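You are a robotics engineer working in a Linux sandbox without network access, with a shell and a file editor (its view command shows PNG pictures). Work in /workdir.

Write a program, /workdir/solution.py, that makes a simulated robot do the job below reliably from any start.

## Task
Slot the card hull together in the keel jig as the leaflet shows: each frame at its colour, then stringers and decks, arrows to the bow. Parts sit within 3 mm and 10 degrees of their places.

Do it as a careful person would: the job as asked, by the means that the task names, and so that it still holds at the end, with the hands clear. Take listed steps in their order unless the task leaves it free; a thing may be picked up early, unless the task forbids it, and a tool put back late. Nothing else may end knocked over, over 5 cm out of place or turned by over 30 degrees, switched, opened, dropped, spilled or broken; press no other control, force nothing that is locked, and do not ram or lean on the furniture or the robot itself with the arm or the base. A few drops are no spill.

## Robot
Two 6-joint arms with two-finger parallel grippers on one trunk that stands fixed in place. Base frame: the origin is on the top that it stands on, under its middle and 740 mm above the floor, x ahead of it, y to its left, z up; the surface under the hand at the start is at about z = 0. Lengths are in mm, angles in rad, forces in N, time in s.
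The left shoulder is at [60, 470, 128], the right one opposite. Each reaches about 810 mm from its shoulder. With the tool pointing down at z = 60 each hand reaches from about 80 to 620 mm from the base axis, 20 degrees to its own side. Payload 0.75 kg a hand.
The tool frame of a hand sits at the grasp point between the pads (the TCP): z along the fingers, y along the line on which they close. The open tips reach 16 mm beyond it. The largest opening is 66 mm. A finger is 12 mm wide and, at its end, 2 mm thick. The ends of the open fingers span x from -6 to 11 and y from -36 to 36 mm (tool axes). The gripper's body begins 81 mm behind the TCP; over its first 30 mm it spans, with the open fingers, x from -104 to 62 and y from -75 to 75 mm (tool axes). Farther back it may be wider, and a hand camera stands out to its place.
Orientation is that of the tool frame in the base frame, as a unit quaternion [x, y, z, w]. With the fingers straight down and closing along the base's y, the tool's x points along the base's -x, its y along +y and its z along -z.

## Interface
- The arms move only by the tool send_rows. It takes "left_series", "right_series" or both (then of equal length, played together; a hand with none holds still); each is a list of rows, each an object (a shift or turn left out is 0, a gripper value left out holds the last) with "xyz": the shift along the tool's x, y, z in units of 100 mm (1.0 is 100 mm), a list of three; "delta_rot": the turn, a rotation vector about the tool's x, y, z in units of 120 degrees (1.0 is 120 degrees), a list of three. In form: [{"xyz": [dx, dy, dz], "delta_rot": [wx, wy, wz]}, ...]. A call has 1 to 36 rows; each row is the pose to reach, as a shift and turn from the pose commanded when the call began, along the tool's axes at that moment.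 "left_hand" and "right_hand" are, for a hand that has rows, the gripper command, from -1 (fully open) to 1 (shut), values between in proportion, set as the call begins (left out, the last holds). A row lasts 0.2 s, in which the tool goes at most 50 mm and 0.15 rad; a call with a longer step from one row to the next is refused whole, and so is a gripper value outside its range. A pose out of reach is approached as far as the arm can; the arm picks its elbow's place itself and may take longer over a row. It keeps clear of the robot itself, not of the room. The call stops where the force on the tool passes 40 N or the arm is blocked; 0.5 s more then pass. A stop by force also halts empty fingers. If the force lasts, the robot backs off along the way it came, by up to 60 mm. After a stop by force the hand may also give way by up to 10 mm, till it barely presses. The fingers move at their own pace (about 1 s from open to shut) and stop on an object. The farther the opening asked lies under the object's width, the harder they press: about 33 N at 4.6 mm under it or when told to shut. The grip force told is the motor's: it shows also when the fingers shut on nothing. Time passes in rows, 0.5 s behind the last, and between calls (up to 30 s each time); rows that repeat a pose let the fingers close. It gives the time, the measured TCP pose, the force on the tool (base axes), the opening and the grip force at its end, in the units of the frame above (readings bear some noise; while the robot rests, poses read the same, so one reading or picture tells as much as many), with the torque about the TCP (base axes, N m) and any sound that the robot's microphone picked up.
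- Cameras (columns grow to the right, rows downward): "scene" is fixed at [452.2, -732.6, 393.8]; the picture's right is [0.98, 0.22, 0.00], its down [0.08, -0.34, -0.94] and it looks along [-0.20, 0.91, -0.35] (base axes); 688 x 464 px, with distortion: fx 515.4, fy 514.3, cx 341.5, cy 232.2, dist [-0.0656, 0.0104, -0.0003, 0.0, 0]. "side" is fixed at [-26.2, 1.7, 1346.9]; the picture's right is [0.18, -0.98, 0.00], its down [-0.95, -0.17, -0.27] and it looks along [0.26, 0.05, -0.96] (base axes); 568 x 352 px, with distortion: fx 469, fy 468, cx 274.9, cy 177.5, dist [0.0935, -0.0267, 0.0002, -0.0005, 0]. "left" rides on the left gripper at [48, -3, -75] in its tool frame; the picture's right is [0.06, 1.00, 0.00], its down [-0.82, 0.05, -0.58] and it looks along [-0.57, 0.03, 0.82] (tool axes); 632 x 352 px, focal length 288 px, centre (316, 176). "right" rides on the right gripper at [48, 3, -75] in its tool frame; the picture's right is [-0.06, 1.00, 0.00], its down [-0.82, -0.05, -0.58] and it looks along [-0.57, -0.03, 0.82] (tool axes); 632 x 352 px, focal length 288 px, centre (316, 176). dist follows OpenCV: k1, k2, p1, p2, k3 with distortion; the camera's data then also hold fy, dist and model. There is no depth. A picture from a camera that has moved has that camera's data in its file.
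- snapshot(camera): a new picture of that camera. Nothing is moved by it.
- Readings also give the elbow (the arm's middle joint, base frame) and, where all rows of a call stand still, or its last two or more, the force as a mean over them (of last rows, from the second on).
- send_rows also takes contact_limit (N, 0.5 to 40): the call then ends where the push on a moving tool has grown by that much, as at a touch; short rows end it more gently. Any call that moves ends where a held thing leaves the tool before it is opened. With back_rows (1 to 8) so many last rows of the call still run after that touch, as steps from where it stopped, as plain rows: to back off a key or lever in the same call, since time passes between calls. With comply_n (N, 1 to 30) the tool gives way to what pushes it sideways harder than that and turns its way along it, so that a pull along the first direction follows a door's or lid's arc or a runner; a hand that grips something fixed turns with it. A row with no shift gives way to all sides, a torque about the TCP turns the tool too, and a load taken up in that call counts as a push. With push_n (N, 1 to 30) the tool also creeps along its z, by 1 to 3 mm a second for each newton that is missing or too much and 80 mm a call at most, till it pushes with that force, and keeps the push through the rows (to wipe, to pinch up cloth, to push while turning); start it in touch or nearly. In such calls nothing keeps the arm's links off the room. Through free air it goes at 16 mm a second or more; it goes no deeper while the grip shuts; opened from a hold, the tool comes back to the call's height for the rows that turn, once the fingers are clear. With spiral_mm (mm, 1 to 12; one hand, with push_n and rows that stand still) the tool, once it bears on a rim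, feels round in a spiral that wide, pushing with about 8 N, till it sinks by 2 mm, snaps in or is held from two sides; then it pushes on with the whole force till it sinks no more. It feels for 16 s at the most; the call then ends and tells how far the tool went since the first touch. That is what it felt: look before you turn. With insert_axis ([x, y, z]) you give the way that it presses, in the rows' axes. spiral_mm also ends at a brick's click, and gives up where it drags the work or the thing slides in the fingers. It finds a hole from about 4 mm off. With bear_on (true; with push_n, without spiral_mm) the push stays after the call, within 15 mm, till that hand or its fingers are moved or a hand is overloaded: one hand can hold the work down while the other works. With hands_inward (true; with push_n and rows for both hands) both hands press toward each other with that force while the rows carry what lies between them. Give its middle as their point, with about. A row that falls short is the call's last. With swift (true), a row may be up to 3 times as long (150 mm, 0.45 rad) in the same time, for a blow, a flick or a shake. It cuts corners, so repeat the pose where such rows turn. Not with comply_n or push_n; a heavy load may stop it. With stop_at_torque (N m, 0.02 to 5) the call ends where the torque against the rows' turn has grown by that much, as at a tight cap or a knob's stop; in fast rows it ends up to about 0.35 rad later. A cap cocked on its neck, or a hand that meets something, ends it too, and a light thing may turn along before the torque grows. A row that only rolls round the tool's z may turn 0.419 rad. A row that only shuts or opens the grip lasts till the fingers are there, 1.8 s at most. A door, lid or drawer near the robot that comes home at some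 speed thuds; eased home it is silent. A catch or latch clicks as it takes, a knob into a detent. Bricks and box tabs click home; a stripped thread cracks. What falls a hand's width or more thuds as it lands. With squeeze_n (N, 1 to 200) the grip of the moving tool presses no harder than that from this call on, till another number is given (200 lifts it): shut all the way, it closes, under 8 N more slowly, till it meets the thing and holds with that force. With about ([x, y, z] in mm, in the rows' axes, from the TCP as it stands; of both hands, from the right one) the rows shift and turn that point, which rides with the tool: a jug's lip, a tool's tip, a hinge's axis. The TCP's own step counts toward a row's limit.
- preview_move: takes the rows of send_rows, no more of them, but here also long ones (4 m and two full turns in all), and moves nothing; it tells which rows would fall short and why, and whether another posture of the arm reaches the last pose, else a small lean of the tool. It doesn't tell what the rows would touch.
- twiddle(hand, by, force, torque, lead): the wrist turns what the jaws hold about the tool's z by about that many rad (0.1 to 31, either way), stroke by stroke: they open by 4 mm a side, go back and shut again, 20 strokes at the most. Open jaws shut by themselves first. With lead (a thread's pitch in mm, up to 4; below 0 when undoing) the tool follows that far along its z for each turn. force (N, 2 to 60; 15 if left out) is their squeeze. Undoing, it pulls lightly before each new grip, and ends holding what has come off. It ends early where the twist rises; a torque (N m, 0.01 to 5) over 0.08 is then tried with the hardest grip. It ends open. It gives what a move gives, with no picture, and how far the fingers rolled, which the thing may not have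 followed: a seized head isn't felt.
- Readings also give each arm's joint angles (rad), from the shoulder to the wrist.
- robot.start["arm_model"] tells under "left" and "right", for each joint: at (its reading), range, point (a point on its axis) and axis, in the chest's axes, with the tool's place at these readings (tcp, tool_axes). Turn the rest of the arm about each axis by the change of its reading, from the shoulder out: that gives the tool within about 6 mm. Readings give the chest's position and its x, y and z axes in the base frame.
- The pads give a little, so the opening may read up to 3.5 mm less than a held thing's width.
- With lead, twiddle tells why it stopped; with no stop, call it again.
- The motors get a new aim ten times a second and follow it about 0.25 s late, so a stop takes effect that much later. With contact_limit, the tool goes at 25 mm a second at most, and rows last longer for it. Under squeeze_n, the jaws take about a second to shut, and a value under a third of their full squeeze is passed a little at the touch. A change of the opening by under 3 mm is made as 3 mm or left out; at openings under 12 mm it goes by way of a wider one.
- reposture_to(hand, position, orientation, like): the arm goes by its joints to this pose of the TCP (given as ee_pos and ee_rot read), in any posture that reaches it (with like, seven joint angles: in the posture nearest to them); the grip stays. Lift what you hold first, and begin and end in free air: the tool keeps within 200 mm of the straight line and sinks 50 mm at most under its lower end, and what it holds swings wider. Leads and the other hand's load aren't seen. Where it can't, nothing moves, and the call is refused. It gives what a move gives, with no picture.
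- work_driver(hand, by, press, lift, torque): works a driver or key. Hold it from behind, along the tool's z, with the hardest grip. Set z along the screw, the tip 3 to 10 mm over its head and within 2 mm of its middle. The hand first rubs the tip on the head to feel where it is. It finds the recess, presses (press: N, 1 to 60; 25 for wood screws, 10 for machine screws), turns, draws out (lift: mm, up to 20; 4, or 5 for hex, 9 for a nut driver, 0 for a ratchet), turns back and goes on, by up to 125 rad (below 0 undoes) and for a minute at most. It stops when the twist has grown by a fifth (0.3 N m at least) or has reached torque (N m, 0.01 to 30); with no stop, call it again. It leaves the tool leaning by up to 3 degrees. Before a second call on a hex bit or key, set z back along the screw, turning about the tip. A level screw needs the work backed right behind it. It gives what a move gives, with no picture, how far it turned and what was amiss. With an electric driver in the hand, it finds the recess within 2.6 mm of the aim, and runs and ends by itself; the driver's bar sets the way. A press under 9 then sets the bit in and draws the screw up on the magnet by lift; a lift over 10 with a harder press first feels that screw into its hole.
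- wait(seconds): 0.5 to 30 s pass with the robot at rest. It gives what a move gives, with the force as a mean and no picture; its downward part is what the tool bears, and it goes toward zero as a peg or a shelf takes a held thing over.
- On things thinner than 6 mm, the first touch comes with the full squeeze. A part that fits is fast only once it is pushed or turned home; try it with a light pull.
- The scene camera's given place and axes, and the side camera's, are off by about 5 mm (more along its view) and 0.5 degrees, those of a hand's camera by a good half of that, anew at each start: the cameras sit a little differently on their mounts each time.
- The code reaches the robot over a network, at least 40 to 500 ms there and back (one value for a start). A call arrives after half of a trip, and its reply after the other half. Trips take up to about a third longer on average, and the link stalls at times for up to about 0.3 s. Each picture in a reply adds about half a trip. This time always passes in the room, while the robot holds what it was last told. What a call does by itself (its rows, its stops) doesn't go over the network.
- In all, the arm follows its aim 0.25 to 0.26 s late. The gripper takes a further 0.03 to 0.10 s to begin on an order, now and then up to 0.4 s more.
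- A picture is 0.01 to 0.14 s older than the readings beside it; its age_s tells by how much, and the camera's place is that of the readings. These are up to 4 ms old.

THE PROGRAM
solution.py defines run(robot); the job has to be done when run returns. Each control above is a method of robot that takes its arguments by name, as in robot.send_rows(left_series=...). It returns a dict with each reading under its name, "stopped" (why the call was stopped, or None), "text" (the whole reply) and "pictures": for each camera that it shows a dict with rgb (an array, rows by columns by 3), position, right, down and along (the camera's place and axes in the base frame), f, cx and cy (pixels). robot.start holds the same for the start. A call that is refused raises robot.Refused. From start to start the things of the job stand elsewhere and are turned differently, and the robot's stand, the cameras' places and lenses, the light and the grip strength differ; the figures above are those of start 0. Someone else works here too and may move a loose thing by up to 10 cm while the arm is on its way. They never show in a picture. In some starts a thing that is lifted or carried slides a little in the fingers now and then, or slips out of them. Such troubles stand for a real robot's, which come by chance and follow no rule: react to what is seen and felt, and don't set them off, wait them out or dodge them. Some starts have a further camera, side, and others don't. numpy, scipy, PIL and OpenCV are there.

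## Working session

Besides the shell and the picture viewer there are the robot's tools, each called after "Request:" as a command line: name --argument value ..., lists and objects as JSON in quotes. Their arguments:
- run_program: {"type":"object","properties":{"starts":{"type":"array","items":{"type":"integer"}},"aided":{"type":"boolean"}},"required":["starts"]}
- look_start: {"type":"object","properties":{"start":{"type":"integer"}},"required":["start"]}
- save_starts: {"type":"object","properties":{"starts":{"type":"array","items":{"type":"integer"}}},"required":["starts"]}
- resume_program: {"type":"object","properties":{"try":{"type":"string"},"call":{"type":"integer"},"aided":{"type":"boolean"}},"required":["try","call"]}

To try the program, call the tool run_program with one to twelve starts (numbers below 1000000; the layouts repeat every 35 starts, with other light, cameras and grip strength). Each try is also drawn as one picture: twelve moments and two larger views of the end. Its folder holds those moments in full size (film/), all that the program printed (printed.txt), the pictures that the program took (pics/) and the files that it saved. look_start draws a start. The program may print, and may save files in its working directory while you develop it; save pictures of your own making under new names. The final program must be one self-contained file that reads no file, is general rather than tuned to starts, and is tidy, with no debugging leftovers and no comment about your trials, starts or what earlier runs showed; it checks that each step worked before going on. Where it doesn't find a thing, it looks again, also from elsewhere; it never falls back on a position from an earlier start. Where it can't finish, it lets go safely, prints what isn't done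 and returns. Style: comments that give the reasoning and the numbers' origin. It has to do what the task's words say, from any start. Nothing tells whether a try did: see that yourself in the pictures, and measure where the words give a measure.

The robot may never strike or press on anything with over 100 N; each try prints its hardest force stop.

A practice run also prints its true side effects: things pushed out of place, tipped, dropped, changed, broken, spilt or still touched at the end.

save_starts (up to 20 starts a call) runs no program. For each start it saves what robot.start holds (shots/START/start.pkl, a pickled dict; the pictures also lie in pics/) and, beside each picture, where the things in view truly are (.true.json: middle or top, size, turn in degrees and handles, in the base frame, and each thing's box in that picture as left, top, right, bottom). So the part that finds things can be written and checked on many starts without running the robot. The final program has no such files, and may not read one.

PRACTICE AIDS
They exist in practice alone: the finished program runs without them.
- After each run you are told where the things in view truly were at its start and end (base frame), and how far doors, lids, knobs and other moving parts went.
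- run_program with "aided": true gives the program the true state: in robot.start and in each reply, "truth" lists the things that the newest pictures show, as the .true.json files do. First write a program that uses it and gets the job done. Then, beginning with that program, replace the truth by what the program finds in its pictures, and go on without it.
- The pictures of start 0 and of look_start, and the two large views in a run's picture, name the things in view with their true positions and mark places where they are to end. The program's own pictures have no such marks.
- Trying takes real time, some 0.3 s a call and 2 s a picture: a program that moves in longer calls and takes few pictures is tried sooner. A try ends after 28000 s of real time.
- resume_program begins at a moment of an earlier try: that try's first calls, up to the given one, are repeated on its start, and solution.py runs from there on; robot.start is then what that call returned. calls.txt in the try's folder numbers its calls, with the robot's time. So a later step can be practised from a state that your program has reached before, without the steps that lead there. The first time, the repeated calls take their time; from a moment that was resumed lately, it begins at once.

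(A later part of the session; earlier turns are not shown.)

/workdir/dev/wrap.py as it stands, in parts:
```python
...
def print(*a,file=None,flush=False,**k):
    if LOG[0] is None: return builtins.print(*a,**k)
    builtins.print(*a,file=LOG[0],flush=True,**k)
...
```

```bash
cd /workdir; cat src/j_job.py
```

```text
# ---------------------------------------------------------------- the job

# Points to look down on, in the base frame, that between them show all of the table that the arms reach.
SURVEY = [(x, y * side) for side in (1, -1) for x, y in ((370, 330), (140, 260), (170, 60), (330, 480), (480, 200))]


def gap(part, goal):
    """How far the part's key points are beside those of a goal, and how far over them."""
    miss = carry(part.place, part.keys) - carry(goal, part.keys)
    return norm(miss[:, :2], axis=1).max(), miss[:, 2].max()


class Job(Rig):
    def __init__(self, robot):
        super().__init__(robot)
        self.keel = Keel(self.world)
        self.frames = [Frame(self.world, colour) for colour in FRAMES]
        self.stringers = [Stringer(self.world, 'far', 22), Stringer(self.world, 'near', -22)]
        self.decks = [Deck(self.world, name) for name in DECKS]
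        self.parts = self.world.parts  # in the leaflet's order
        self.failures = []             # the poses of the tool at which an arm did not get on

    def seat(self, part, height=0.0):
        """Where a part belongs, or its way there at some height.

        The keel comes in from the bow, where its raked stem has room: the stern stop leaves it only 0.6.
        """
        if part is self.keel:
            return shift(0, np.clip(height / 4, 0, 4), height) @ KEEL_SEAT
        return raised(self.keel.place @ part.seat, height)

    def seated(self, part, slack=0.0):
        """A part that has caught stands at least 4 too high; the pictures tell heights to about 0.5."""
        if part.anchor is None or self.keel.anchor is None:
            return False
        miss = carry(part.place, part.keys) - carry(self.seat(part), part.keys)
        beside = norm(miss[:, :2] / np.add(part.leeway, slack), axis=1)
        return beside.max() < 1 and miss[:, 2].max() < 1.8 + max(slack, 0)

    def ceiling(self):
        """The height for what is carried. On the way the arm sags by up to 7, and a slip adds up to 15."""
        return 25 + (KNOB_TOP if any(deck.holder is self.keel for deck in self.decks) else HULL_TOP)

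    def carried(self, hand, place, grasp):
        """The tool that holds a part by a grasp over a place, at the height for carrying."""
        return aloft(hand, place @ grasp, self.ceiling() - place[2, 3])

    def stations(self, hand, places, grasp):
        """The poses of the tool in its work at some places: down there, just clear, and carrying."""
        for place in places:
            yield from (place @ grasp, raised(place @ grasp, 25))
            yield self.carried(hand, place, grasp)

    def nearest(self, point):
        return self.hands[bool(carry(inv(self.world.base()[0]), point)[1] < 0)]

    # ------------------------------------------------------------ finding things

    def begin(self):
        """Finds the cameras' mounts, the bench, and what stands in the rack and the rests."""
        world, pictures = self.world, {name: Picture(data) for name, data in self.robot.start['pictures'].items()}
        for hand in self.hands:
            hand.mount = mount_from_fingers(pictures[hand.name], hand.mount, hand.opening)
        self.keel.put(KEEL_REST, spread((0.3, 3, 0.1), (0.1, 1, 0.1)))
        shapes = [frame.shape for frame in self.frames]
        for frame, slot in zip(self.frames, RACK_SLOTS):  # as yet they only hide what is behind them
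            frame.shape = Shape().screen(frame_shape('blue').corners).done()
            frame.put(slot, SNUG)
        world.see([(pictures['scene'], FixedCamera(world, pictures['scene']))], far=True)
        views = [(pictures[hand.name], hand) for hand in self.hands]
        for height in (200, 280, None):
            colours = all([world.see([view], far=True) for view in views]) and rack_colours(world, views, self.frames)
            if colours or not height:
                break
            for hand in self.hands:
                self.stand_by(hand, np.array([0, 80 * hand.side, height - 120]), [-45 * hand.side])
            views = [self.view(hand) for hand in self.hands]
        for frame, shape in zip(self.frames, shapes):
            frame.shape, frame.anchor = shape, None
        if not colours:
            raise Trouble('the cameras do not make out the rack')
        for colour, frame in zip(FRAMES, self.frames):
            frame.put(RACK_SLOTS[colours.index(colour)], SNUG)
        for stringer, rest in zip(self.stringers, STRINGER_RESTS):
            stringer.hint = rest

    def make_out(self, view, part, middle=np.zeros(3), radius=np.inf):
        """Seeks a loose deck in a picture: its colour tells where, its outline and its arrow which way round."""
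        lies, doubt = (FALLS, ASKEW) if part.rest is None else ([(part.rest, 0)], LOOSE)
        spots = [spot(self.world, *view, part, rest, lean, middle, radius) for rest, lean in lies]
        spins = [part.spun(yaw) for yaw in (0, 180, 90, -90)] + [turn(z=180)]
        guesses = [(part.hint, doubt)] * (part.hint is not None)
        guesses += [(place @ spin, doubt) for place, score in spots if score > 0.15 for spin in spins]
        # A deck taken for another, or the wrong way round, has up to half of its edges borne out.
        if self.world.seek([view], part, guesses, least=0.6, enough=1):
            self.heed_arrow([view], part)
            return True
        place, score = max(spots, key=lambda found: found[1])
        part.hint = place if score > 0.45 else part.hint
        return False

    def heed_arrow(self, views, part):
        """Turns a deck's model round if its arrow shows at the other end, and tells if it did.

        The middle deck's outline is the same both ways to within 1 mm.
        """
        if part not in self.decks:
            return False
        ahead, behind = ([c for view in views if (c := arrow_contrast(self.world, view, part, yaw)) is not None]
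                         for yaw in (0, 180))
        if max(behind, default=0) < max(0.3, 2 * max(ahead, default=0)):
            return False
        part.put(part.own() @ part.spun(180), spread(0.5, 0.5))
        return True

    def inspect(self, part):
        """Looks closely where a deck was last made out, and takes its pose if it is there or near by."""
        for height in (220, 300, 220):
            if part.anchor is not None:
                part.lose()
            middle = part.hint[:3, 3]
            hand = self.nearest(middle)
            self.overlook(hand, middle, height)
            # Someone may have moved it by 100 mm; a deck's own half-length comes on top.
            found = self.make_out(self.look(hand), part, middle, 170)
            if found and height == 220 and norm(part.place[:2, 3] - middle[:2]) < 50:
                return True
        if part.anchor is None:
            part.hint = None
        return found

    def locate(self, part):
        """Finds a loose deck: where it was last made out, else all over the table, from two heights."""
        if part.anchor is not None:
            part.lose()
        base, last = self.world.base()[0], part.hint
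        points = [carry(base, (x, y, 0)) for x, y in SURVEY]
        if last is not None:
            if self.inspect(part):
                return
            points.sort(key=lambda point: norm(point - last[:3, 3]))
        for height, point in itertools.product((340, 260), points):
            hand = self.nearest(point)
            self.overlook(hand, point, height)
            view = self.look(hand)
            for deck in self.decks:
                if deck.anchor is None:
                    self.make_out(view, deck)
            if (part.anchor is not None or part.hint is not None) and self.inspect(part):
                return
        raise Trouble(f'the {part.name} is nowhere to be seen')

    def retrace(self, part):
        """Finds a part that stands on edge: where it last was, came from or belongs, from either side."""
        places = [place for place in (part.hint, part.source, self.seat(part)) if place is not None]
        for place, hand in itertools.product(places, self.hands):
            guesses = [(place @ shift(*by), spread((1.5, 1.5, 0.3), 0.7)) for by in part.strays]
            guesses.append((place, spread(4, 3)))
            if attempt_to(self.stand_by, hand, place[:3, 3], part.facings):
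                if self.world.seek([self.look(hand)], part, guesses, enough=0.7):
                    return
        raise Trouble(f'the {part.name} stands nowhere that it could')

    def watch(self, hand, part, clear=True):
        """Finds a held part with both cameras at once. It may have slid in the fingers at any time.

        clear tells that it is over the hull: down in there, the frames' edges pass for a stringer's ends.
        """
        slid = [(part.own() @ shift(y=by), part.sliding(3)) for by in part.slides if clear]
        if not self.seek_at_hull(hand, part, part.slips() + slid, about=part.pinch, enough=0.7 if slid else 0.55):
            raise Trouble(f'the cameras do not make out the {part.name} in the hand')

    def seek_at_hull(self, hand, part, guesses, **how):
        """Finds a part, and the hull with it: that rolls by a degree or two in the jig, and its parts in it."""
        views = [self.view(self.other(hand)), self.view(hand)]
        if part is self.keel:
            return self.world.seek(views, part, guesses, **how)
        self.keel.loosen(spread((0.1, 0.2, 0.03), (0.01, 0.5, 0.02)))
        for rider in self.parts:
            if rider.holder is self.keel:
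                rider.loosen(spread(0.05, 0.2))
        found = self.world.seek(views, part, guesses, also=[self.keel], **how)
        if found and part.hand is None:
            self.heed_arrow(views, part)
        return found

    # ------------------------------------------------------------ planning

    def plan(self, part, places, grasps):
        """The hand and the grasp that best suit all the places, and how well: 2 at best, 0 if none does."""
        options = []
        for hand, (grasp, merit) in itertools.product(self.hands, grasps):
            room = ease(hand, self.stations(hand, places, grasp))
            merit = room + merit if room else 0.0
            for place, (arm, tool) in itertools.product(places, self.failures):
                if arm is hand and norm(difference(tool, place @ grasp) / spread(20, 15)) < 1:
                    merit /= 2
            options.append((merit, hand, grasp))
        return max(options, key=lambda option: option[0])

    def choose(self, part):
        """The hand and the grasp for a part, and the shelf if it is clearly better to hand it over."""
        merit, *choice = *self.plan(part, [part.place, self.seat(part)], part.grips), None
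        if merit < 1.55 and part.shelves():
            handy = sorted([*part.grips, *part.spare_grips], key=lambda one: -self.plan(part, [part.place], [one])[0])
            for shelf in part.shelves():
                first, hand, grasp = self.plan(part, [part.place, shelf], handy[:20])
                second = self.plan(part, [shelf, self.seat(part)], part.grips)[0] if 0.85 * first > merit else 0
                if 0.85 * min(first, second) > merit:
                    merit, choice = 0.85 * min(first, second), (hand, grasp, shelf)
        if not merit:
            raise Trouble(f'no arm reaches the {part.name} and its place')
        return choice

    def clear_the_way(self, hand, part, grasp, places, anyway=False):
        """Has the other hand watch the last of some places, from where it is clear of this hand's work there."""
        other, taken = self.other(hand), []
        for tool in self.stations(hand, places, grasp):
            q = hand.joints(tool)
            taken += [balls(hand, tool, hand.q if q is None else q), balls_of(part, tool @ inv(grasp))]
        if anyway or clearance(other, other.tool, other.q, taken) < 30:
            # Only its ends tell where a long part is lengthwise, so the nearer one must show well.
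            end = max(carry(places[-1], part.keys), key=lambda point: point[1] * other.side)
            self.stand_by(other, 0.2 * places[-1][:3, 3] + 0.8 * end + (0, 0, 30), part.facings, taken)

    # ------------------------------------------------------------ handling

    def bring(self, hand, part, goal, **how):
        self.go(hand, goal @ inv(part.own()), **how)

    def confirm(self, hand, part, slack):
        """Makes sure with the hand's own camera that a part is still where it was."""
        views, guesses = [self.view(hand)], [(part.own(), part.standing(by)) for by in (slack, 3 * slack)]
        least = 0.42 if part in self.decks else 0.3  # seen edge-on between shadows, true edges are missed too
        if not self.world.shows(*views[0], part):  # the next look, from closer by, will tell
            self.world.see(views)
        elif not self.world.seek(views, part, guesses, least=least):
            part.lose()
            raise Trouble(f'the {part.name} is not where it was')
        elif self.heed_arrow(views, part):
            raise Trouble(f'the {part.name} lies the other way round')

    def reach_down(self, hand, part, grasp, height, **how):
        try:
            self.go(hand, raised(part.place @ grasp, height), **how)
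        except Trouble:
            self.failures.append((hand, part.place @ grasp))
            raise

    def approach(self, hand, part, grasp):
        """Brings the open fingers round a part, with a look at each step: it may be moved at the last moment."""
        part.across = int(np.abs(grasp[:3, 1]).argmax())
        height = max(self.ceiling() - carry(part.place @ grasp, TIP)[2], 40)
        self.travel(hand, aloft(hand, part.place @ grasp, height), opening=66)
        self.confirm(hand, part, 3)
        self.reach_down(hand, part, grasp, 25, step=12, opening=max(part.widths.values()) + part.gape)
        self.confirm(hand, part, 1)
        self.reach_down(hand, part, grasp, 0, step=8)
        self.look(hand)
        if min(self.world.supports(part), default=1) < 0.25:
            part.lose()
            raise Trouble(f'the {part.name} is not between the fingers')
        for _ in range(3):  # fingers that shut off its middle would bend it in its slot
            miss = inv(part.place @ grasp) @ hand.tool
            if abs(miss[1, 3]) < 1.2 and norm(miss[:3, 3]) < 2:
                break
            self.reach_down(hand, part, grasp, 0, step=4)

    def take_hold(self, hand, part, grasp):
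        """Shuts the fingers on a part, which from then on goes with the hand."""
        part.source, part.grasp, held = part.place, grasp, inv(hand.tool) @ part.place
        self.jaws(hand, 0, part.squeeze)
        if not self.holds(hand, part):
            part.lose()
            raise Trouble(f'the fingers did not close on the {part.name}')
        if hand.opening < part.width + 1:  # the pads have set it square; in their plane it stays as it was
            normal = held[:3, part.across] * np.sign(held[1, part.across])
            held = shift(*TIP) @ pose(rotation(np.cross(normal, (0, 1, 0)))) @ shift(*-TIP) @ held
        held[1, 3] -= carry(held @ grasp, TIP)[1]
        part.holder = hand
        part.put(held, part.sliding(0.5), carry(inv(held), TIP))

    def lift(self, hand, part):
        """Takes a part that has just been grasped up to the height for carrying."""
        lifted = raised(hand.tool, 23)  # over the knobs of loose decks, and still under the foot's 32
        aside = part.way_out(lifted)
        part.source = aside @ part.source
        self.go(hand, lifted, aside @ lifted, step=8, free=False)
        self.rise(hand)
        if part in self.decks:  # it may have swung; the other parts show their own hand's camera only an edge
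            self.world.seek([self.view(hand)], part, part.slips(), about=part.pinch, least=0.55, enough=0.6)
            self.rise(hand)

    @staticmethod
    def holds(hand, part):
        """The pads give, so the opening reads about 1.3 under the width; empty fingers read 0."""
        return part.width - 3 < hand.opening < part.span + 2

    @staticmethod
    def heed_swing(part, place):
        """The hand leans to level a part that has swung in its fingers. That must not bring its body down on things."""
        if headroom(place @ inv(part.own())) < 0:
            raise Trouble(f'the {part.name} has swung too far in the fingers')

    def rise(self, hand):
        """Takes a hand up till it and its load are over all that is on the bench."""
        lowest = min(carry(hand.tool, TIP)[2] - 10, carry(hand.tool, hand.bulk)[:, 2].min())
        if lowest < self.ceiling() - 5:
            self.go(hand, aloft(hand, hand.tool, self.ceiling() - lowest), step=14)

    def feel_in(self, hand, part, height, sway):
        """Takes a caught part off its edge and brings it down again with the wrist rocking by some mm."""
        caught = gap(part, self.seat(part))[1]
        reach = np.degrees(sway / 240)  # the part is 240 from the wrist
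        goals = [self.seat(part, caught + 2) @ inv(part.own())]
        for k in range(28):
            # It bears on with 4 mm at most. Three rates that don't divide each other visit all offsets.
            goal = self.seat(part, max(height, caught + max(1 - k / 2, -4))) @ inv(part.own())
            x, y, roll = reach * min(1, (k + 4) / 18) * np.sin(np.multiply((0.55, 0.8, 1.3), k))
            goals.append(rocked(goal, x, y, roll))
        self.go(hand, *goals, goal, free=False)

    def lower(self, hand, part, height, sway, aim):
        """Takes a held part down the line of its seat, and tells if it got to that height over it."""
        for caught in (False, True) if sway else (False,):
            if caught:
                self.feel_in(hand, part, height, sway)
            self.bring(hand, part, aim @ self.seat(part, height), step=4, free=False)
            # In free air the arm ends within 2 of its goal.
            if gap(part, self.seat(part))[1] < max(height + 3.5, 1.8):
                return True
        return False

    def descend(self, hand, part, sway, aim):
        """Lines a held part up 5 over whatever it meets first, and takes it down as far as it goes."""
        self.bring(hand, part, aim @ self.seat(part, part.entry + 5), step=6, free=False)
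        self.watch(hand, part)
        over = aim @ self.seat(part, part.entry + 5)
        if gap(part, over)[0] > 1.5:
            self.bring(hand, part, over, step=4)
        # The arm gives 1 mm to 2 N. So no step ends more than 7 beyond a throat, nor 2 beyond the seat.
        for height in [throat - 7 for throat in part.throats] + [-2]:
            if not self.lower(hand, part, height, sway, aim):
                break

    def set_in(self, hand, part):
        aim = np.eye(4)
        for sway in part.sways:
            self.heed_swing(part, self.seat(part))
            if gap(part, self.seat(part))[1] < 3.5:  # it is in its slots, and only has to settle there
                self.bring(hand, part, aim @ self.seat(part, -1.5), step=4, free=False)
            else:
                self.descend(hand, part, sway, aim)
            self.watch(hand, part, clear=False)
            if self.seated(part, slack=-0.6):
                return
            if not sway:  # about half of a miss comes again on the same way
                miss = np.mean(carry(part.place, part.keys) - carry(self.seat(part), part.keys), 0)
                aim = shift(*np.clip(aim[:2, 3] - miss[:2] / 2, (-1.2, -2), (1.2, 2)))
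        if not self.seated(part):
            raise Trouble(f'the {part.name} does not go in')

    def let_go(self, hand, part, onto=None):
        part.pass_to(onto, spread(1, 1.5))
        self.jaws(hand, hand.opening + 13)
        self.go(hand, raised(hand.tool, 15), step=8)
        self.rise(hand)
        if not self.seek_at_hull(hand, part, [(part.own(), spread(slack, slack)) for slack in (1, 3)]):
            raise Trouble(f'the {part.name} is not where it was let go')

    def set_down(self, hand, part, place):
        """Sets a part down on a flat place or in a rest. Their cheeks are 18 high at most and guide it."""
        self.bring(hand, part, raised(place, 23), step=12)
        attempt_to(self.watch, hand, part)
        self.heed_swing(part, place)
        self.bring(hand, part, raised(place, 20), step=4)
        self.bring(hand, part, raised(place, -1.5), step=4, free=False)
        if gap(part, place)[1] > 4:
            raise Trouble(f'the {part.name} does not come to rest')
        part.rest = place[2, 3]
        self.let_go(hand, part)

    def fit_in(self, part):
        """Takes a part from wherever it is to its seat, or as far as a shelf."""
        if part.hand is None:
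            if part in self.decks and part.holder is None:
                self.locate(part)
            elif part.anchor is None:
                self.retrace(part)
            if self.seated(part):  # it has slipped into its place
                return part.pass_to(self.holder_of(part), spread(0.5, 0.5))
            hand, grasp, part.shelf = self.choose(part)
            self.clear_the_way(hand, part, grasp, [part.place, self.bound_for(part)])
            self.approach(hand, part, grasp)
            self.take_hold(hand, part, grasp)
            self.lift(hand, part)
        hand, grasp, goal = part.hand, inv(part.own()), self.bound_for(part)
        self.heed_swing(part, goal)
        self.travel(hand, self.carried(hand, goal, grasp))
        self.clear_the_way(hand, part, grasp, [goal], anyway=True)
        if part.shelf is None:
            self.watch(hand, part)
            self.set_in(hand, part)
            self.let_go(hand, part, self.holder_of(part))
        else:
            self.set_down(hand, part, goal)

    def holder_of(self, part):
        """What a part goes with once it is seated."""
        return None if part is self.keel else self.keel

    def bound_for(self, part):
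        return self.seat(part) if part.shelf is None else part.shelf

    def recover(self, part):
        """Notes if the part is lost, and takes the hands up."""
        if part.hand and not self.holds(part.hand, part):
            part.lose()
            part.rest = None
        for hand in self.hands:
            if hand.shut and part.holder is not hand:
                self.jaws(hand, hand.opening + 13)
            self.rise(hand)

    def put_back(self, part):
        """Sets a part that is still held down where it was taken from."""
        hand, grasp = part.hand, inv(part.own())
        self.failures.append((hand, self.bound_for(part) @ grasp))
        if not ease(hand, self.stations(hand, [part.source], grasp)):  # it has turned too far in the fingers
            return self.release(part)
        self.rise(hand)
        if not attempt_to(self.clear_the_way, hand, part, grasp, [part.place, part.source], anyway=True):
            self.withdraw(self.other(hand))
        self.travel(hand, self.carried(hand, part.source, grasp))
        self.set_down(hand, part, part.source)

    def release(self, part):
        """Takes the hand back to where it took a part, and opens it. A part that has slid gives way as it lands."""
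        hand, tool = part.hand, part.source @ part.grasp
        self.rise(hand)
        attempt_to(self.withdraw, self.other(hand))
        self.travel(hand, aloft(hand, tool, hand.tool[2, 3] - tool[2, 3]))
        attempt_to(self.go, hand, raised(tool, 25), raised(tool, 2), step=6, free=False)
        part.lose()
        part.hint = part.source
        self.jaws(hand, hand.opening + 13)
        self.rise(hand)

    def see_to(self, part):
        """Goes on till a part is in its seat. After two failures with one grasp it is taken anew."""
        failed = False
        for _ in range(10):
            if part.hand is None and self.seated(part):
                return
            again, failed = failed and part.hand, not attempt_to(self.fit_in, part)
            if failed:
                attempt_to(self.recover, part)
                if again and part.hand and not attempt_to(self.put_back, part):
                    attempt_to(self.recover, part)
        if part.hand or not self.seated(part):
            raise Trouble(f'the {part.name} cannot be put in its place')

    def review(self, parts):
        """Looks at some parts from both ends of the hull, as setting in one may have pushed another."""
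        for hand in self.hands:
            self.stand_by(hand, carry(self.keel.place, (0, 100 * hand.side - 30, 60)), [-30 * hand.side])
        views = [self.view(hand) for hand in self.hands]
        for part in parts:  # in its slots a part can only turn a little, or rise
            guesses = [(part.own(), doubt) for doubt in (spread(0.7, 2), spread((0.7, 0.7, 5), 3))]
            if any(self.world.shows(*view, part) for view in views):
                if self.world.seek(views, part, guesses, enough=0.5, also=[self.keel]):
                    continue
                print(f'The {part.name} does not show well in the hull.')
                if part in self.decks:  # nothing can hide those: it has been knocked off
                    part.lose()
                    part.rest = None

    def astray(self, parts):
        """Those that are clearly not in place: the review sees them from farther off than the work did."""
        return [part for part in parts if part.hand or not self.seated(part, slack=0.7)]

    def build(self):
        self.begin()
        for part in [self.keel] + self.frames:
            self.see_to(part)
        # A stringer that is drawn back may take frames along, so its review takes them in too.
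        for stage, beside in ((self.stringers, self.frames), (self.decks, [])):
            for _ in range(4):
                for part in self.astray(stage):
                    self.see_to(part)
                attempt_to(self.review, stage + beside)
                if not self.astray(stage):
                    break

    def finish(self):
        """Empties and clears the hands, whatever came before, and tells how the job stands."""
        for part, step in itertools.product(self.parts, (self.put_back, self.put_back, self.release)):
            if part.hand:
                attempt_to(step, part)
        for step, hand in itertools.product((self.rise, self.withdraw), self.hands):
            if not hand.loads:  # the fingers open on the way
                attempt_to(step, hand)
        missing = ', '.join(part.name for part in self.astray(self.parts))
        print(f'Not in place: {missing}.' if missing else 'The hull is built.')


def attempt_to(act, *arguments, **options):
    """Tells if a step worked, and prints why if it didn't."""
    try:
        act(*arguments, **options)
    except Trouble as trouble:
        print(f'A step failed: {trouble}.')
        return False
    return True


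def run(robot):
    job = Job(robot)
    attempt_to(job.build)
    job.finish()
```

```bash
cd /workdir; ls runs/028_start1412/pics | grep png | tail -n 110 | tr '\n' ' '; ls dev; cat dev/rep.py | head -80; cat dev/m.py
```

```text
631_right.png 634_right.png 636_right.png 638_left.png 640_left.png 642_left.png 644_left.png 646_left.png 648_right.png 650_right.png 652_right.png 654_right.png 656_right.png 659_left.png 661_left.png 663_left.png 665_left.png 667_left.png 669_right.png 671_right.png 673_right.png 675_right.png 677_right.png 679_left.png 681_left.png 683_left.png 686_left.png 688_left.png 690_right.png 692_right.png 694_right.png 696_right.png 698_right.png 700_left.png 702_left.png 704_left.png 706_left.png 708_left.png 710_right.png 713_right.png 715_right.png 717_right.png 719_right.png 721_left.png 723_left.png 725_left.png 727_left.png 729_left.png 731_right.png 733_right.png 735_right.png 737_right.png 739_right.png 742_left.png 744_left.png 746_left.png 748_left.png 750_left.png 752_right.png 754_right.png 756_right.png 758_right.png 760_right.png 762_left.png 764_left.png 766_left.png 768_left.png 771_left.png 773_right.png 775_right.png 777_right.png 779_right.png 781_right.png 783_left.png 785_left.png 787_left.png 789_left.png 791_left.png 793_right.png 795_right.png 797_right.png 799_right.png 802_right.png 804_left.png 806_left.png 808_left.png 810_left.png 812_left.png 814_right.png 816_right.png 818_right.png 820_right.png 822_right.png 824_left.png 826_left.png 828_left.png 830_left.png 832_left.png 834_left.png 840_left.png 843_right.png 844_left.png 846_right.png 847_left.png 850_right.png 851_left.png 855_right.png 856_left.png 859_left.png 860_right.png __pycache__
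armerr.py
ba0.py
ba1.py
dbg.py
fing.py
fing2.py
fing3.py
fitplay.py
fitshape.py
fr.py
fr2.py
hull.py
hull_019.py
hull_026.py
hull_027.py
jl.py
kin.py
m.py
par.py
pic.py
rect.py
rect2.py
rep.py
res.py
resume.txt
st.py
t1.py
t10.py
t11.py
t12.py
t13.py
t14.py
t15.py
t16.py
t17.py
t18.py
t19.py
t2.py
t20.py
t21.py
t22.py
t23.py
t24.py
t3.py
t4.py
t5.py
t6.py
t7.py
t8.py
t9.py
trial0_preview.py
trial0_squeeze.py
truths.py
vis.py
wrap.py
# replay helpers
import sys; sys.path.insert(0,'/workdir/dev')
import hull as H, wrap, pickle, numpy as np, cv2, os
from hull import *
from kin import load
class Run:
    def __init__(s,folder):
        s.folder=folder; s.L=L=load(folder); s.start=L[0][2]
        if s.start['time']>0.5: s.start=pickle.load(open(folder+'/first.pkl','rb'))
        s.snaps=[r['pictures'][k['camera']] for n,k,r in L if n=='snapshot']; s.names=[k['camera'] for n,k,r in L if n=='snapshot']
        s.seeks=[r for n,k,r in L if n=='note' and k=='seek']
        s.off=0
        if L[0][2]['time']>0.5 and s.seeks:
            k=0
            for n,kk,r in L:
                if n=='snapshot': k+=1
                if n=='note' and kk=='seek': s.off=max(r['no'])-k; break
        class R: start=s.start
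        s.job=Job(R)
    def setup(s,seek):
        wrap.restore(s.job,seek['state']); J=s.job
        views=[(Picture(s.snaps[i-1-s.off]),next(h for h in J.hands if h.name==s.names[i-1-s.off])) for i in seek['no']]
        return J,views,next(p for p in J.parts if p.name==seek['part'])
def d6(a,b): return wrap.d6(H,a,b)
# montage: m.py out cols [crop=x0,y0,x1,y1] [scale=s] files...
import sys,cv2,numpy as np
out,cols=sys.argv[1],int(sys.argv[2]); crop=None; sc=1; ims=[]
for a in sys.argv[3:]:
    if a.startswith('crop='): crop=None if a=='crop=' else list(map(int,a[5:].split(',')))
    elif a.startswith('scale='): sc=float(a[6:])
    else:
        im=cv2.imread(a)
        if crop: im=im[crop[1]:crop[3],crop[0]:crop[2]]
        im=cv2.resize(im,None,fx=sc,fy=sc,interpolation=cv2.INTER_AREA if sc<1 else cv2.INTER_CUBIC)
        cv2.putText(im,a.split('/')[-1][:-4],(4,14),0,0.5,(0,255,255),1); ims.append(im)
h=max(i.shape[0] for i in ims); w=max(i.shape[1] for i in ims)
ims=[cv2.copyMakeBorder(i,0,h-i.shape[0],0,w-i.shape[1],0) for i in ims]
while len(ims)%cols: ims.append(np.zeros_like(ims[0]))
cv2.imwrite(out,np.vstack([np.hstack(ims[i:i+cols]) for i in range(0,len(ims),cols)]))
```

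```bash
cd /workdir; P=runs/028_start1412/pics; python3 dev/m.py /tmp/a.png 3 scale=0.67 $P/{638,640,642,644,646,659,661,663,665,667}_left.png $P/{824,826,828,830,832}_left.png; cat dev/wrap.py | head -120; cat dev/resume.txt; cat mkdev.sh
```

```text
"""Development wrapper: logs, overlays, checkpoints."""
import sys, time, pickle, os, traceback, glob
import numpy as np, cv2
from kin import Log
np.set_printoptions(suppress=True, linewidth=220, precision=1)
import builtins
def print(*a,file=None,flush=False,**k):
    if LOG[0] is None: return builtins.print(*a,**k)
    builtins.print(*a,file=LOG[0],flush=True,**k)
LOG=[None]
def overlay(H,picture,world,viewer,sc=2):
    found=world.measure([(picture,viewer)],world.bodies(),world.covariance,3)
    im=cv2.resize(np.ascontiguousarray(picture.rgb[:,:,::-1]),None,fx=sc,fy=sc,interpolation=cv2.INTER_CUBIC)
    for f in found:
        r,w=H.match(f['offsets'],f['weights'],0.8)
        for p,n,k in zip(f['pixels'],f['normals'],w):
            c=(0,255,0) if k>0.5 else (255,0,255)
            t=np.array([n[1],-n[0]])*1.2; a=((p+t+0.5)*sc-0.5)*16; b=((p-t+0.5)*sc-0.5)*16
            cv2.line(im,tuple(a.astype(int).tolist()),tuple(b.astype(int).tolist()),c,1,cv2.LINE_AA,4)
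    return im
def d6(H,a,b):
    d=H.difference(a,b); return np.r_[d[:3],np.degrees(d[3:])]
def plain(v): return isinstance(v,(np.ndarray,float,int,bool,type(None),str))
def state_of(job):
    w=job.world
    return dict(x=w.x.copy(),cov=w.covariance.copy(),stand=w.stand,
        hands=[{k:v for k,v in vars(h).items() if plain(v) and k!='cache'} for h in job.hands],
        parts=[(dict(anchor=p.anchor,hint=p.hint,rest=p.rest,source=p.source,grasp=p.grasp,shelf=p.shelf,across=p.across),p.holder and p.holder.name) for p in job.parts])
def restore(job,s):
    w=job.world; w.x=s['x'].copy(); w.covariance=s['cov'].copy(); w.stand=s['stand']
    for h,d in zip(job.hands,s['hands']): vars(h).update(d); h.cache=None
    for p,(d,hn) in zip(job.parts,s['parts']):
        d={k:v for k,v in d.items() if k!='seat'}; vars(p).update(d); p.holder=next((h for h in job.hands+job.parts if h.name==hn),None)
def instrument(H, save=True):
    S=dict(t=0,n=0,pic=0,deep=0)
    call0=H.Rig.call
    def call(self,control,**k):
        S['job']=self
        r=call0(self,control,**k); S['t']=r['time']; S['n']+=1; S['r']=r
        if r['stopped'] or 'out of reach' in r['text']: print('   !!',control,r['stopped'] or 'out of reach')
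        for line in r['text'].split('\n'):
            if 'sound' in line or 'thud' in line or 'click' in line: print('   !!',line[:200])
        return r
    H.Rig.call=call
    follow0=H.Rig.follow
    def follow(self,hand,path,*a,**k):
        w=self.world; want=w.base()[0]@hand.chain.forward(path[-1]+w.x[hand.zeros])[0]@H.nudge(w.x[hand.wander])
        try: follow0(self,hand,path,*a,**k)
        finally:
            print(f"  {S['t']:6.1f} c{S['n']+S['pic']} {hand.name[0]} {len(path):2} to {want[:3,3]} miss {d6(H,want,hand.tool)} open {hand.opening} grip {S['r'][hand.name+'_grip_force']} F {np.round(S['r'][hand.name+'_force'])}")
    H.Rig.follow=follow
    view0=H.Rig.view
    def view(self,hand):
        S['pic']+=1; S['job']=self; v=view0(self,hand); v[0].no=S['pic']; return v
    H.Rig.view=view
    def tally(w,b): return ' '.join(f"{f['support']:.2f}/{len(f['rows'])}" for f in w.edges if f['body'] is b)
    def where(b):
        d=d6(H,S['job'].seat(b),b.place)
        return f"off {d}" if np.linalg.norm(d[:2])<30 else f"at {b.place[:3,3]} {H.heading(b.place):.1f}"
    def keep(w,views):
        if save:
            os.makedirs('ov',exist_ok=True)
            for p,v in views: cv2.imwrite(f"ov/{getattr(p,'no',0):03}_{getattr(v,'name','fixed')}.jpg",overlay(H,p,w,v),[1,85])
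    see0=H.World.see
    def see(self,views,doubtful=(),far=False):
        before=[v.camera()[0] for p,v in views]; B=[(b,b.own()) for b in doubtful]; t0=time.process_time()
        ok=see0(self,views,doubtful,far)
        msg=f"      see {' '.join(str(getattr(p,'no',0))+getattr(v,'name','fixed')[0] for p,v in views)} {'' if ok else 'FAILED '}{tally(self,self.bench)} {time.process_time()-t0:.1f}s"
        for (p,v),c in zip(views,before):
            if hasattr(v,'mount'): d=d6(H,c@H.inv(v.mount),v.tool); msg+=f" ({np.linalg.norm(d[:3]):.1f} {np.linalg.norm(d[3:]):.1f})"
        for b,o in B: msg+=f" | {b.name.split()[0]} {tally(self,b)} by {d6(H,np.eye(4),H.inv(o)@b.own())} {where(b)}" if b is B[-1][0] else f" | hull {d6(H,H.KEEL_SEAT,b.place)[[0,1,2,4]]}"
        print(msg)
        if not S['deep']: keep(self,views)
        return ok
    H.World.see=see
    seek0=H.World.seek
    def seek(self,views,part,guesses,*a,**k):
        if save: S['log'].note('seek',dict(no=[getattr(p,'no',0) for p,v in views],part=part.name,guesses=guesses,a=a,state=state_of(S['job']))) if len(views) else 0
        S['deep']+=1
        try: ok=seek0(self,views,part,guesses,*a,**k)
        finally: S['deep']-=1
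        if not ok: print('      SEEK FAILED',part.name)
        elif k.get('enough'): print('      -> ',where(part))
        keep(self,views); return ok
    H.World.seek=seek
    spot0=H.spot
    def spot(world,picture,viewer,part,rest,*a,**k):
        m,sc=spot0(world,picture,viewer,part,rest,*a,**k)
        print(f"      spot {part.name} {sc:.2f}",*(() if m is None else (m[:3,3],round(H.heading(m))))); return m,sc
    H.Job.build.__globals__['spot']=spot
    arrow0=H.Job.heed_arrow
    def arrow(self,views,part):
        if part in self.decks: print('      arrow',[[None if (c:=H.arrow_contrast(self.world,v,part,y)) is None else round(float(c),2) for y in (0,180)] for v in views])
        r=arrow0(self,views,part)
        if r: print('      TURNED ROUND')
        return r
    H.Job.heed_arrow=arrow
    for name in 'review set_down approach lift set_in let_go fit_in locate inspect pass_on feel_in recover finish retrieve release put_back'.split():
        if hasattr(H.Job,name):
            def mk(f,name):
                def g(self,*a,**k):
                    S['job']=self
                    if name in('fit_in','set_in','recover','locate') and save and S['n']:
                        os.makedirs('ck',exist_ok=True); pickle.dump((state_of(self),dict(S,job=None,log=None,r=None)),open(f"ck/{S['n']+S['pic']}.pkl",'wb'))
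                    print(name.upper(),f"[c{S['n']+S['pic']}]",*[getattr(x,'name','') for x in a],*[f"grasp {H.carry(x,H.TIP)} z {x[:3,2].round(2).tolist()}" for x in a if isinstance(x,np.ndarray) and x.shape==(4,4)],flush=True)
                    return f(self,*a,**k)
                return g
            setattr(H.Job,name,mk(getattr(H.Job,name),name))
    init0=H.Trouble.__init__
    def init(self,*a): print('TROUBLE',*a); init0(self,*a)
    H.Trouble.__init__=init
    return S
def main(H,robot):
    LOG[0]=open('log.txt','w'); S=instrument(H); t0=time.time(); c0=time.process_time(); log=S['log']=Log(robot)
    try:
        if robot.start['time']>0.5:   # resumed: /workdir/dev/resume.txt names the folder and the call
            folder,call=open('/workdir/dev/resume.txt').read().split()[:2]
            now=log.start; log.start=pickle.load(open(f'{folder}/log.pkl','rb'))[2]
            if log.start['time']>0.5: log.start=pickle.load(open(f'{folder}/first.pkl','rb'))
            pickle.dump(log.start,open('first.pkl','wb'))
/workdir/runs/020_start1212 540
#!/bin/sh
# solution.py = the program + a logging wrapper (development only)
/workdir/build.sh
{ cat /workdir/dev/hull.py; cat <<'X'


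import sys, types; sys.path.insert(0, '/workdir/dev'); import wrap; cv2.setNumThreads(1)
_H = types.SimpleNamespace(**globals())
def run(robot): wrap.main(_H, robot)
X
} > /workdir/solution.py
```

View /tmp/a.png

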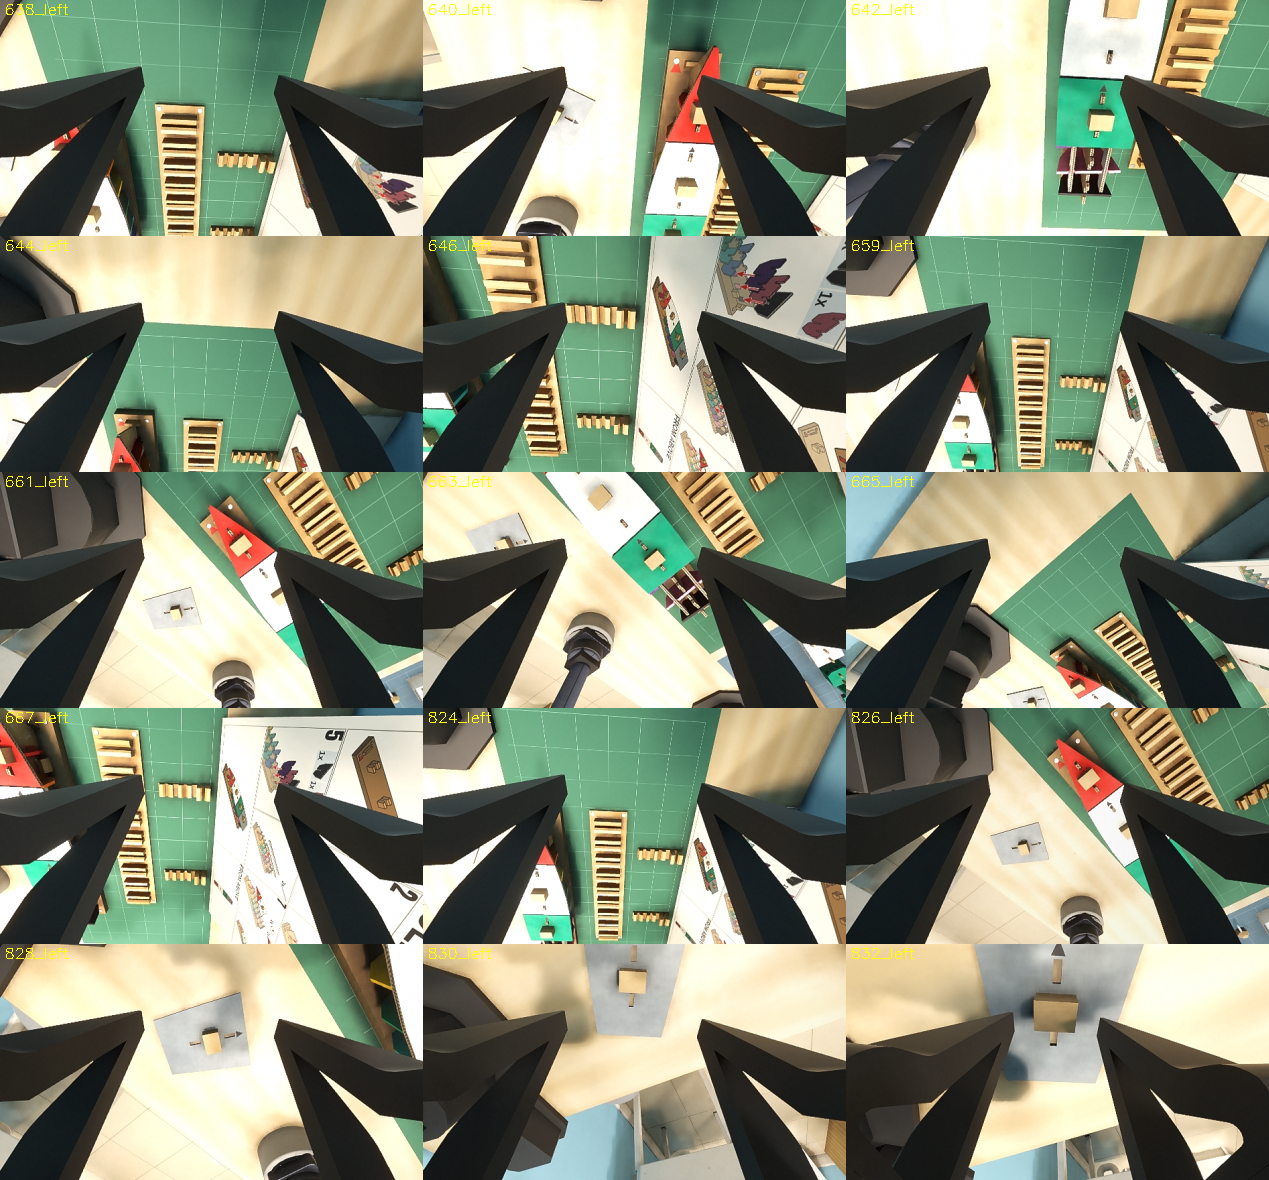

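```bash
cd /workdir; cat src/c_view.py; sed -n 120,175p dev/wrap.py; python3 - <<'X'
import cv2,numpy as np
P='runs/028_start1412/pics/'
for n,pts in [('640_left',[(235,165),(300,200),(330,60),(480,60)]),('661_left',[(235,200),(285,190),(300,260),(200,260),(420,60)]),('826_left',[(235,205),(290,195),(300,260),(420,100)]),('828_left',[(270,150),(350,110),(300,260),(420,60)])]:
    im=cv2.imread(P+n+'.png')[:,:,::-1]
    print(n,[im[y-2:y+3,x-2:x+3].reshape(-1,3).mean(0).round().tolist() for x,y in pts])
X
```

```text
# ---------------------------------------------------------------- pictures

NEAR = 8.0  # nothing nearer to a camera is drawn
# From the logarithms of red, green and blue to brightness and two hues. A shadow changes only the first.
HUES = np.array([[1, 1, 1], [1, -1, 0], [1, 1, -2]]) / np.sqrt([[3], [2], [6]])


def hues_of(rgb):
    return (np.log(np.add(rgb, 10.0)) @ HUES.T).astype(np.float32)


def cut_near(corners):
    kept = []
    for a, b in zip(corners, np.roll(corners, -1, 0)):
        if a[2] >= NEAR:
            kept.append(a)
        if (a[2] >= NEAR) != (b[2] >= NEAR):
            kept.append(a + (b - a) * (NEAR - a[2]) / (b[2] - a[2]))
    return np.array(kept)


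def sample(image, pixels):
    return cv2.remap(image, pixels.astype(np.float32), None, cv2.INTER_LINEAR, borderMode=cv2.BORDER_REPLICATE)


class Picture:
    """A picture freed from its lens's distortion."""

    def __init__(self, data):
        self.focal, self.centre = data['f'], np.array([data['cx'], data['cy']]) - 0.5
        self.read = pose(from_quaternion(quaternion(np.array([data['right'], data['down'], data['along']]).T)),
                         data['position'])
        self.rgb = np.ascontiguousarray(data['rgb'])
        if data.get('dist') is not None:
            lens, ideal = (np.array([[self.focal, 0, self.centre[0]], [0, fy, self.centre[1]], [0, 0, 1]])
                           for fy in (data.get('fy', self.focal), self.focal))
            self.rgb = cv2.undistort(self.rgb, lens, np.array(data['dist'], float), None, ideal)
        self.size = np.array(self.rgb.shape[1::-1])
        self.smooth = cv2.GaussianBlur(self.rgb.astype(np.float32), (0, 0), 0.6)
        self.hues = hues_of(self.smooth)

    def pixels(self, points):
        return self.focal * points[..., :2] / np.maximum(points[..., 2:], NEAR) + self.centre

    def slopes(self, points, normals):
        """How far the pictures of points move along the normals under a twist in the camera's axes."""
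        j = self.focal / points[:, 2:] * np.c_[normals, -np.sum(normals * points[:, :2], 1) / points[:, 2]]
        return np.c_[j, np.cross(points, j)]

    def steps(self, pixels, normals, expected, reach):
        """The four likeliest steps of colour within reach along each normal: offsets and weights.

        expected holds the step that the model predicts, or zeros where it can't tell.
        """
        t = np.arange(-reach - 1, reach + 1.01, 0.5)
        line = pixels[:, None] + t[:, None] * normals[:, None]
        beside = (normals[:, ::-1] * (1.2, -1.2))[:, None]
        colour = sum(sample(self.smooth, line + k * beside) for k in (-1, 0, 1)) / 3
        rise = colour[:, 4:] - colour[:, :-4]
        # Hue counts for more than brightness, which shadows change too.
        relative = rise / (cv2.blur(colour, (9, 1))[:, 2:-2] + 10) @ HUES.T * (0.5, 1.5, 1.5)
        expected = expected * (0.3, 1.5, 1.5)
        size, wanted = norm(relative, axis=2), norm(expected, axis=1, keepdims=True)
        likeness = np.einsum('nsk,nk->ns', relative, expected) / np.maximum(size * wanted, 1e-9)
        weight = np.where(wanted > 0.2, np.clip(1.2 * likeness + 0.3, 0, 1), 0.5) * size**2 / (size**2 + 0.12**2)
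        height = norm(rise @ HUES.T * (0.7, 1.3, 1.3), axis=2)
        a, b, c = height[:, :-2], height[:, 1:-1], height[:, 2:]
        weight = np.where((b >= a) & (b > c), weight[:, 1:-1], 0)
        offset = t[3:-3] + np.clip(0.25 * (a - c) / np.minimum(a - 2 * b + c, -1e-9), -0.5, 0.5)
        best = np.argsort(-weight, 1)[:, :4]
        return np.take_along_axis(offset, best, 1), np.take_along_axis(weight, best, 1)


def match(offsets, weights, width):
    """Shares each model edge out among the steps near it. Gives where it is drawn to, and how firmly."""
    share = weights * np.exp(-0.5 * (offsets / width) ** 2)
    total = share.sum(1)
    return (share * offsets).sum(1) / np.maximum(total, 1e-9), total / (total + 0.15)


class Drawing:
    """What a camera would see of some shapes: the face and its nearness (1 / depth) at each pixel."""

    def __init__(self, picture, camera, items):
        self.picture = picture
        self.items = [(shape, inv(camera) @ place) for shape, place in items]
        self.firsts = np.cumsum([0] + [len(shape.faces) for shape, _ in items])
        self.face = np.full(picture.size[::-1], -1, np.int32)
        self.near = np.zeros(picture.size[::-1], np.float32)
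        for first, (shape, place) in zip(self.firsts, self.items):
            self.draw(first, shape, place)
        # The last entry of each table stands for the pixels that show nothing.
        lit = [shape.colours * (0.6 + 0.4 * np.clip(shape.normals @ place[2, :3], -0.3, 1))[:, None]
               for shape, place in items]
        self.hues = hues_of(np.vstack(lit + [(0, 0, 0)]))
        self.paints = np.array([paint for shape, _ in items for paint in shape.paints] + ['none'])
        self.owner = np.r_[np.repeat(np.arange(len(items)), np.diff(self.firsts)), -1]

    def draw(self, first, shape, place):
        picture, heads = self.picture, shape.cuts[:-1]
        corners, normals = carry(place, shape.corners), shape.normals @ place[:3, :3].T
        planes, pixels = np.sum(normals * corners[heads], 1), picture.pixels(corners)
        nearest, farthest = np.minimum.reduceat(corners[:, 2], heads), np.maximum.reduceat(corners[:, 2], heads)
        inside = ((np.maximum.reduceat(pixels, heads) > 0) & (np.minimum.reduceat(pixels, heads) < picture.size)).all(1)
        xs, ys = (((np.arange(n) - c) / picture.focal).astype(np.float32) for n, c in zip(picture.size, picture.centre))
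        for k in np.flatnonzero((planes < -0.5) & (farthest > NEAR) & (inside | (nearest < NEAR))):
            own = slice(*shape.cuts[k:k + 2])
            outline = pixels[own] if nearest[k] >= NEAR else picture.pixels(cut_near(corners[own]))
            x0, y0 = np.maximum(outline.min(0), 0).astype(int)
            x1, y1 = np.minimum(outline.max(0) + 2, picture.size).astype(int)
            if x1 <= x0 or y1 <= y0:
                continue
            mask = np.zeros((y1 - y0, x1 - x0), np.uint8)
            cv2.fillPoly(mask, [np.round((outline - (x0, y0)) * 16).astype(np.int32)], 1, shift=4)
            a, b, c = (normals[k] / (planes[k] + shape.lifts[k])).tolist()
            near = np.minimum(a * xs[x0:x1] + (b * ys[y0:y1, None] + c), 1 / max(float(nearest[k]) - 2, NEAR))
            mask = mask.view(bool) & (near > self.near[y0:y1, x0:x1])
            np.copyto(self.near[y0:y1, x0:x1], near, where=mask)
            self.face[y0:y1, x0:x1][mask] = first + k

    def surface(self, pitch):
        """Pixels on a grid that show a known paint: their faces, and their points in the camera's axes."""
        rows, columns = np.nonzero((self.paints != 'none')[self.face[::pitch, ::pitch]])
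        rows, columns = rows * pitch, columns * pitch
        rays = np.c_[(np.c_[columns, rows] - self.picture.centre) / self.picture.focal, np.ones(len(rows))]
        return self.face[rows, columns], rays / self.near[rows, columns, None]

    def edges(self, index, pitch=5.0):
        """Points on the visible edges of one item: in its own axes, as pixels, with the edges' normals
        in the picture, the steps of colour to expect there and the number of points on the same edge."""
        (shape, place), picture = self.items[index], self.picture
        a, b = carry(place, shape.starts), carry(place, shape.ends)
        normals = shape.normals[shape.between]
        facing = np.sum(normals @ place[:3, :3].T * a[:, None], 2) < 0
        marked = (np.sum(normals[:, 0] * normals[:, 1], 1) < 0.8) | (shape.between[:, 0] == shape.between[:, 1])
        shown = np.flatnonzero(((facing[:, 0] != facing[:, 1]) | (facing[:, 0] & marked))
                               & (np.maximum(a[:, 2], b[:, 2]) > NEAR))
        a, b = a[shown], b[shown]
        depth = b[:, 2:] - a[:, 2:]
        cut = a + (b - a) * (NEAR - a[:, 2:]) / np.where(np.abs(depth) < 1e-9, 1e-9, depth)
        a, b = np.where(a[:, 2:] < NEAR, cut, a), np.where(b[:, 2:] < NEAR, cut, b)
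        start, run = picture.pixels(a), picture.pixels(b) - picture.pixels(a)
        length = norm(run, axis=1)
        count = np.where(length < 3.5, 0, np.maximum(1, (length - 2) // pitch)).astype(int)
        i = np.repeat(np.arange(len(shown)), count)
        along = (np.arange(len(i)) - np.repeat(np.cumsum(count) - count, count) + 0.5) / count[i]
        pixels = start[i] + run[i] * along[:, None]
        inside = ((pixels > 3) & (pixels < picture.size - 4)).all(1)
        i, along, pixels = i[inside], along[inside], pixels[inside]
        across = run[i, ::-1] * (-1, 1) / length[i, None]
        along = along / b[i, 2] / (along / b[i, 2] + (1 - along) / a[i, 2])  # from the picture into space
        points = a[i] + (b - a)[i] * along[:, None]
        # An edge shows if one of its own faces lies beside it, and nothing nearer on the other side.
        sides = [tuple(np.round(pixels + k * across).astype(int).T[::-1]) for k in (-1.6, 1.6)]
        left, right = (self.face[side] for side in sides)
        own = [(shape.between[shown[i]] + self.firsts[index] == face[:, None]).any(1) for face in (left, right)]
        behind = [self.near[side] < 1 / (0.97 * points[:, 2] - 2) for side in sides]
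        seen = (left != right) & (own[0] | own[1]) & (own[0] | behind[0]) & (own[1] | behind[1])
        paints = self.paints[np.array([left, right])]
        told = (paints != 'none').all(0) & (paints[0] != paints[1])
        expected = (self.hues[right] - self.hues[left]) * told[:, None]
        fellows = np.bincount(i[seen], minlength=len(shown))[i]
        return [v[seen] for v in (carry(inv(place), points), pixels, across, expected, fellows)]
            pickle.dump(log.start,open('first.pkl','wb'))
            st,s=pickle.load(open(f'{folder}/ck/{call}.pkl','rb')); S.update(t=s['t'],n=s['n'],pic=s['pic'])
            def begin(job):
                restore(job,st); S['job']=job
                for p in job.parts[1:]:
                    if p.holder is None and job.seated(p): p.pass_to(job.keel,H.spread(.2,.4))
                if os.path.exists('/workdir/dev/trial.py'): exec(open('/workdir/dev/trial.py').read(),dict(vars(H),job=job,S=S,robot=log))
            H.Job.begin=begin
        elif os.path.exists('/workdir/dev/trial0.py'):
            job=S['job']=H.Job(log); job.begin(); exec(open('/workdir/dev/trial0.py').read(),dict(vars(H),job=job,S=S,robot=log)); raise SystemExit
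        H.run(log)
    except SystemExit: pass
    except Exception: traceback.print_exc(file=sys.stdout); traceback.print_exc(file=LOG[0])
    job=S['job']; B=H.inv(job.world.base()[0])
    for p in job.parts:
        if p.anchor is not None:
            c=p.shape.corners; print('END',p.name,H.carry(B@p.place,(c.min(0)+c.max(0))/2),'off',d6(H,job.seat(p),p.place))
    builtins.print('real',round(time.time()-t0),'cpu',round(time.process_time()-c0),'sim',S['t'])
640_left [[245.0, 244.0, 236.0], [255.0, 255.0, 238.0], [200.0, 210.0, 166.0], [82.0, 139.0, 105.0]]
661_left [[241.0, 241.0, 234.0], [231.0, 229.0, 222.0], [255.0, 255.0, 247.0], [252.0, 246.0, 211.0], [93.0, 127.0, 92.0]]
826_left [[211.0, 211.0, 205.0], [213.0, 212.0, 205.0], [251.0, 244.0, 216.0], [76.0, 119.0, 89.0]]
828_left [[223.0, 225.0, 221.0], [176.0, 178.0, 174.0], [255.0, 255.0, 219.0], [255.0, 255.0, 220.0]]
```

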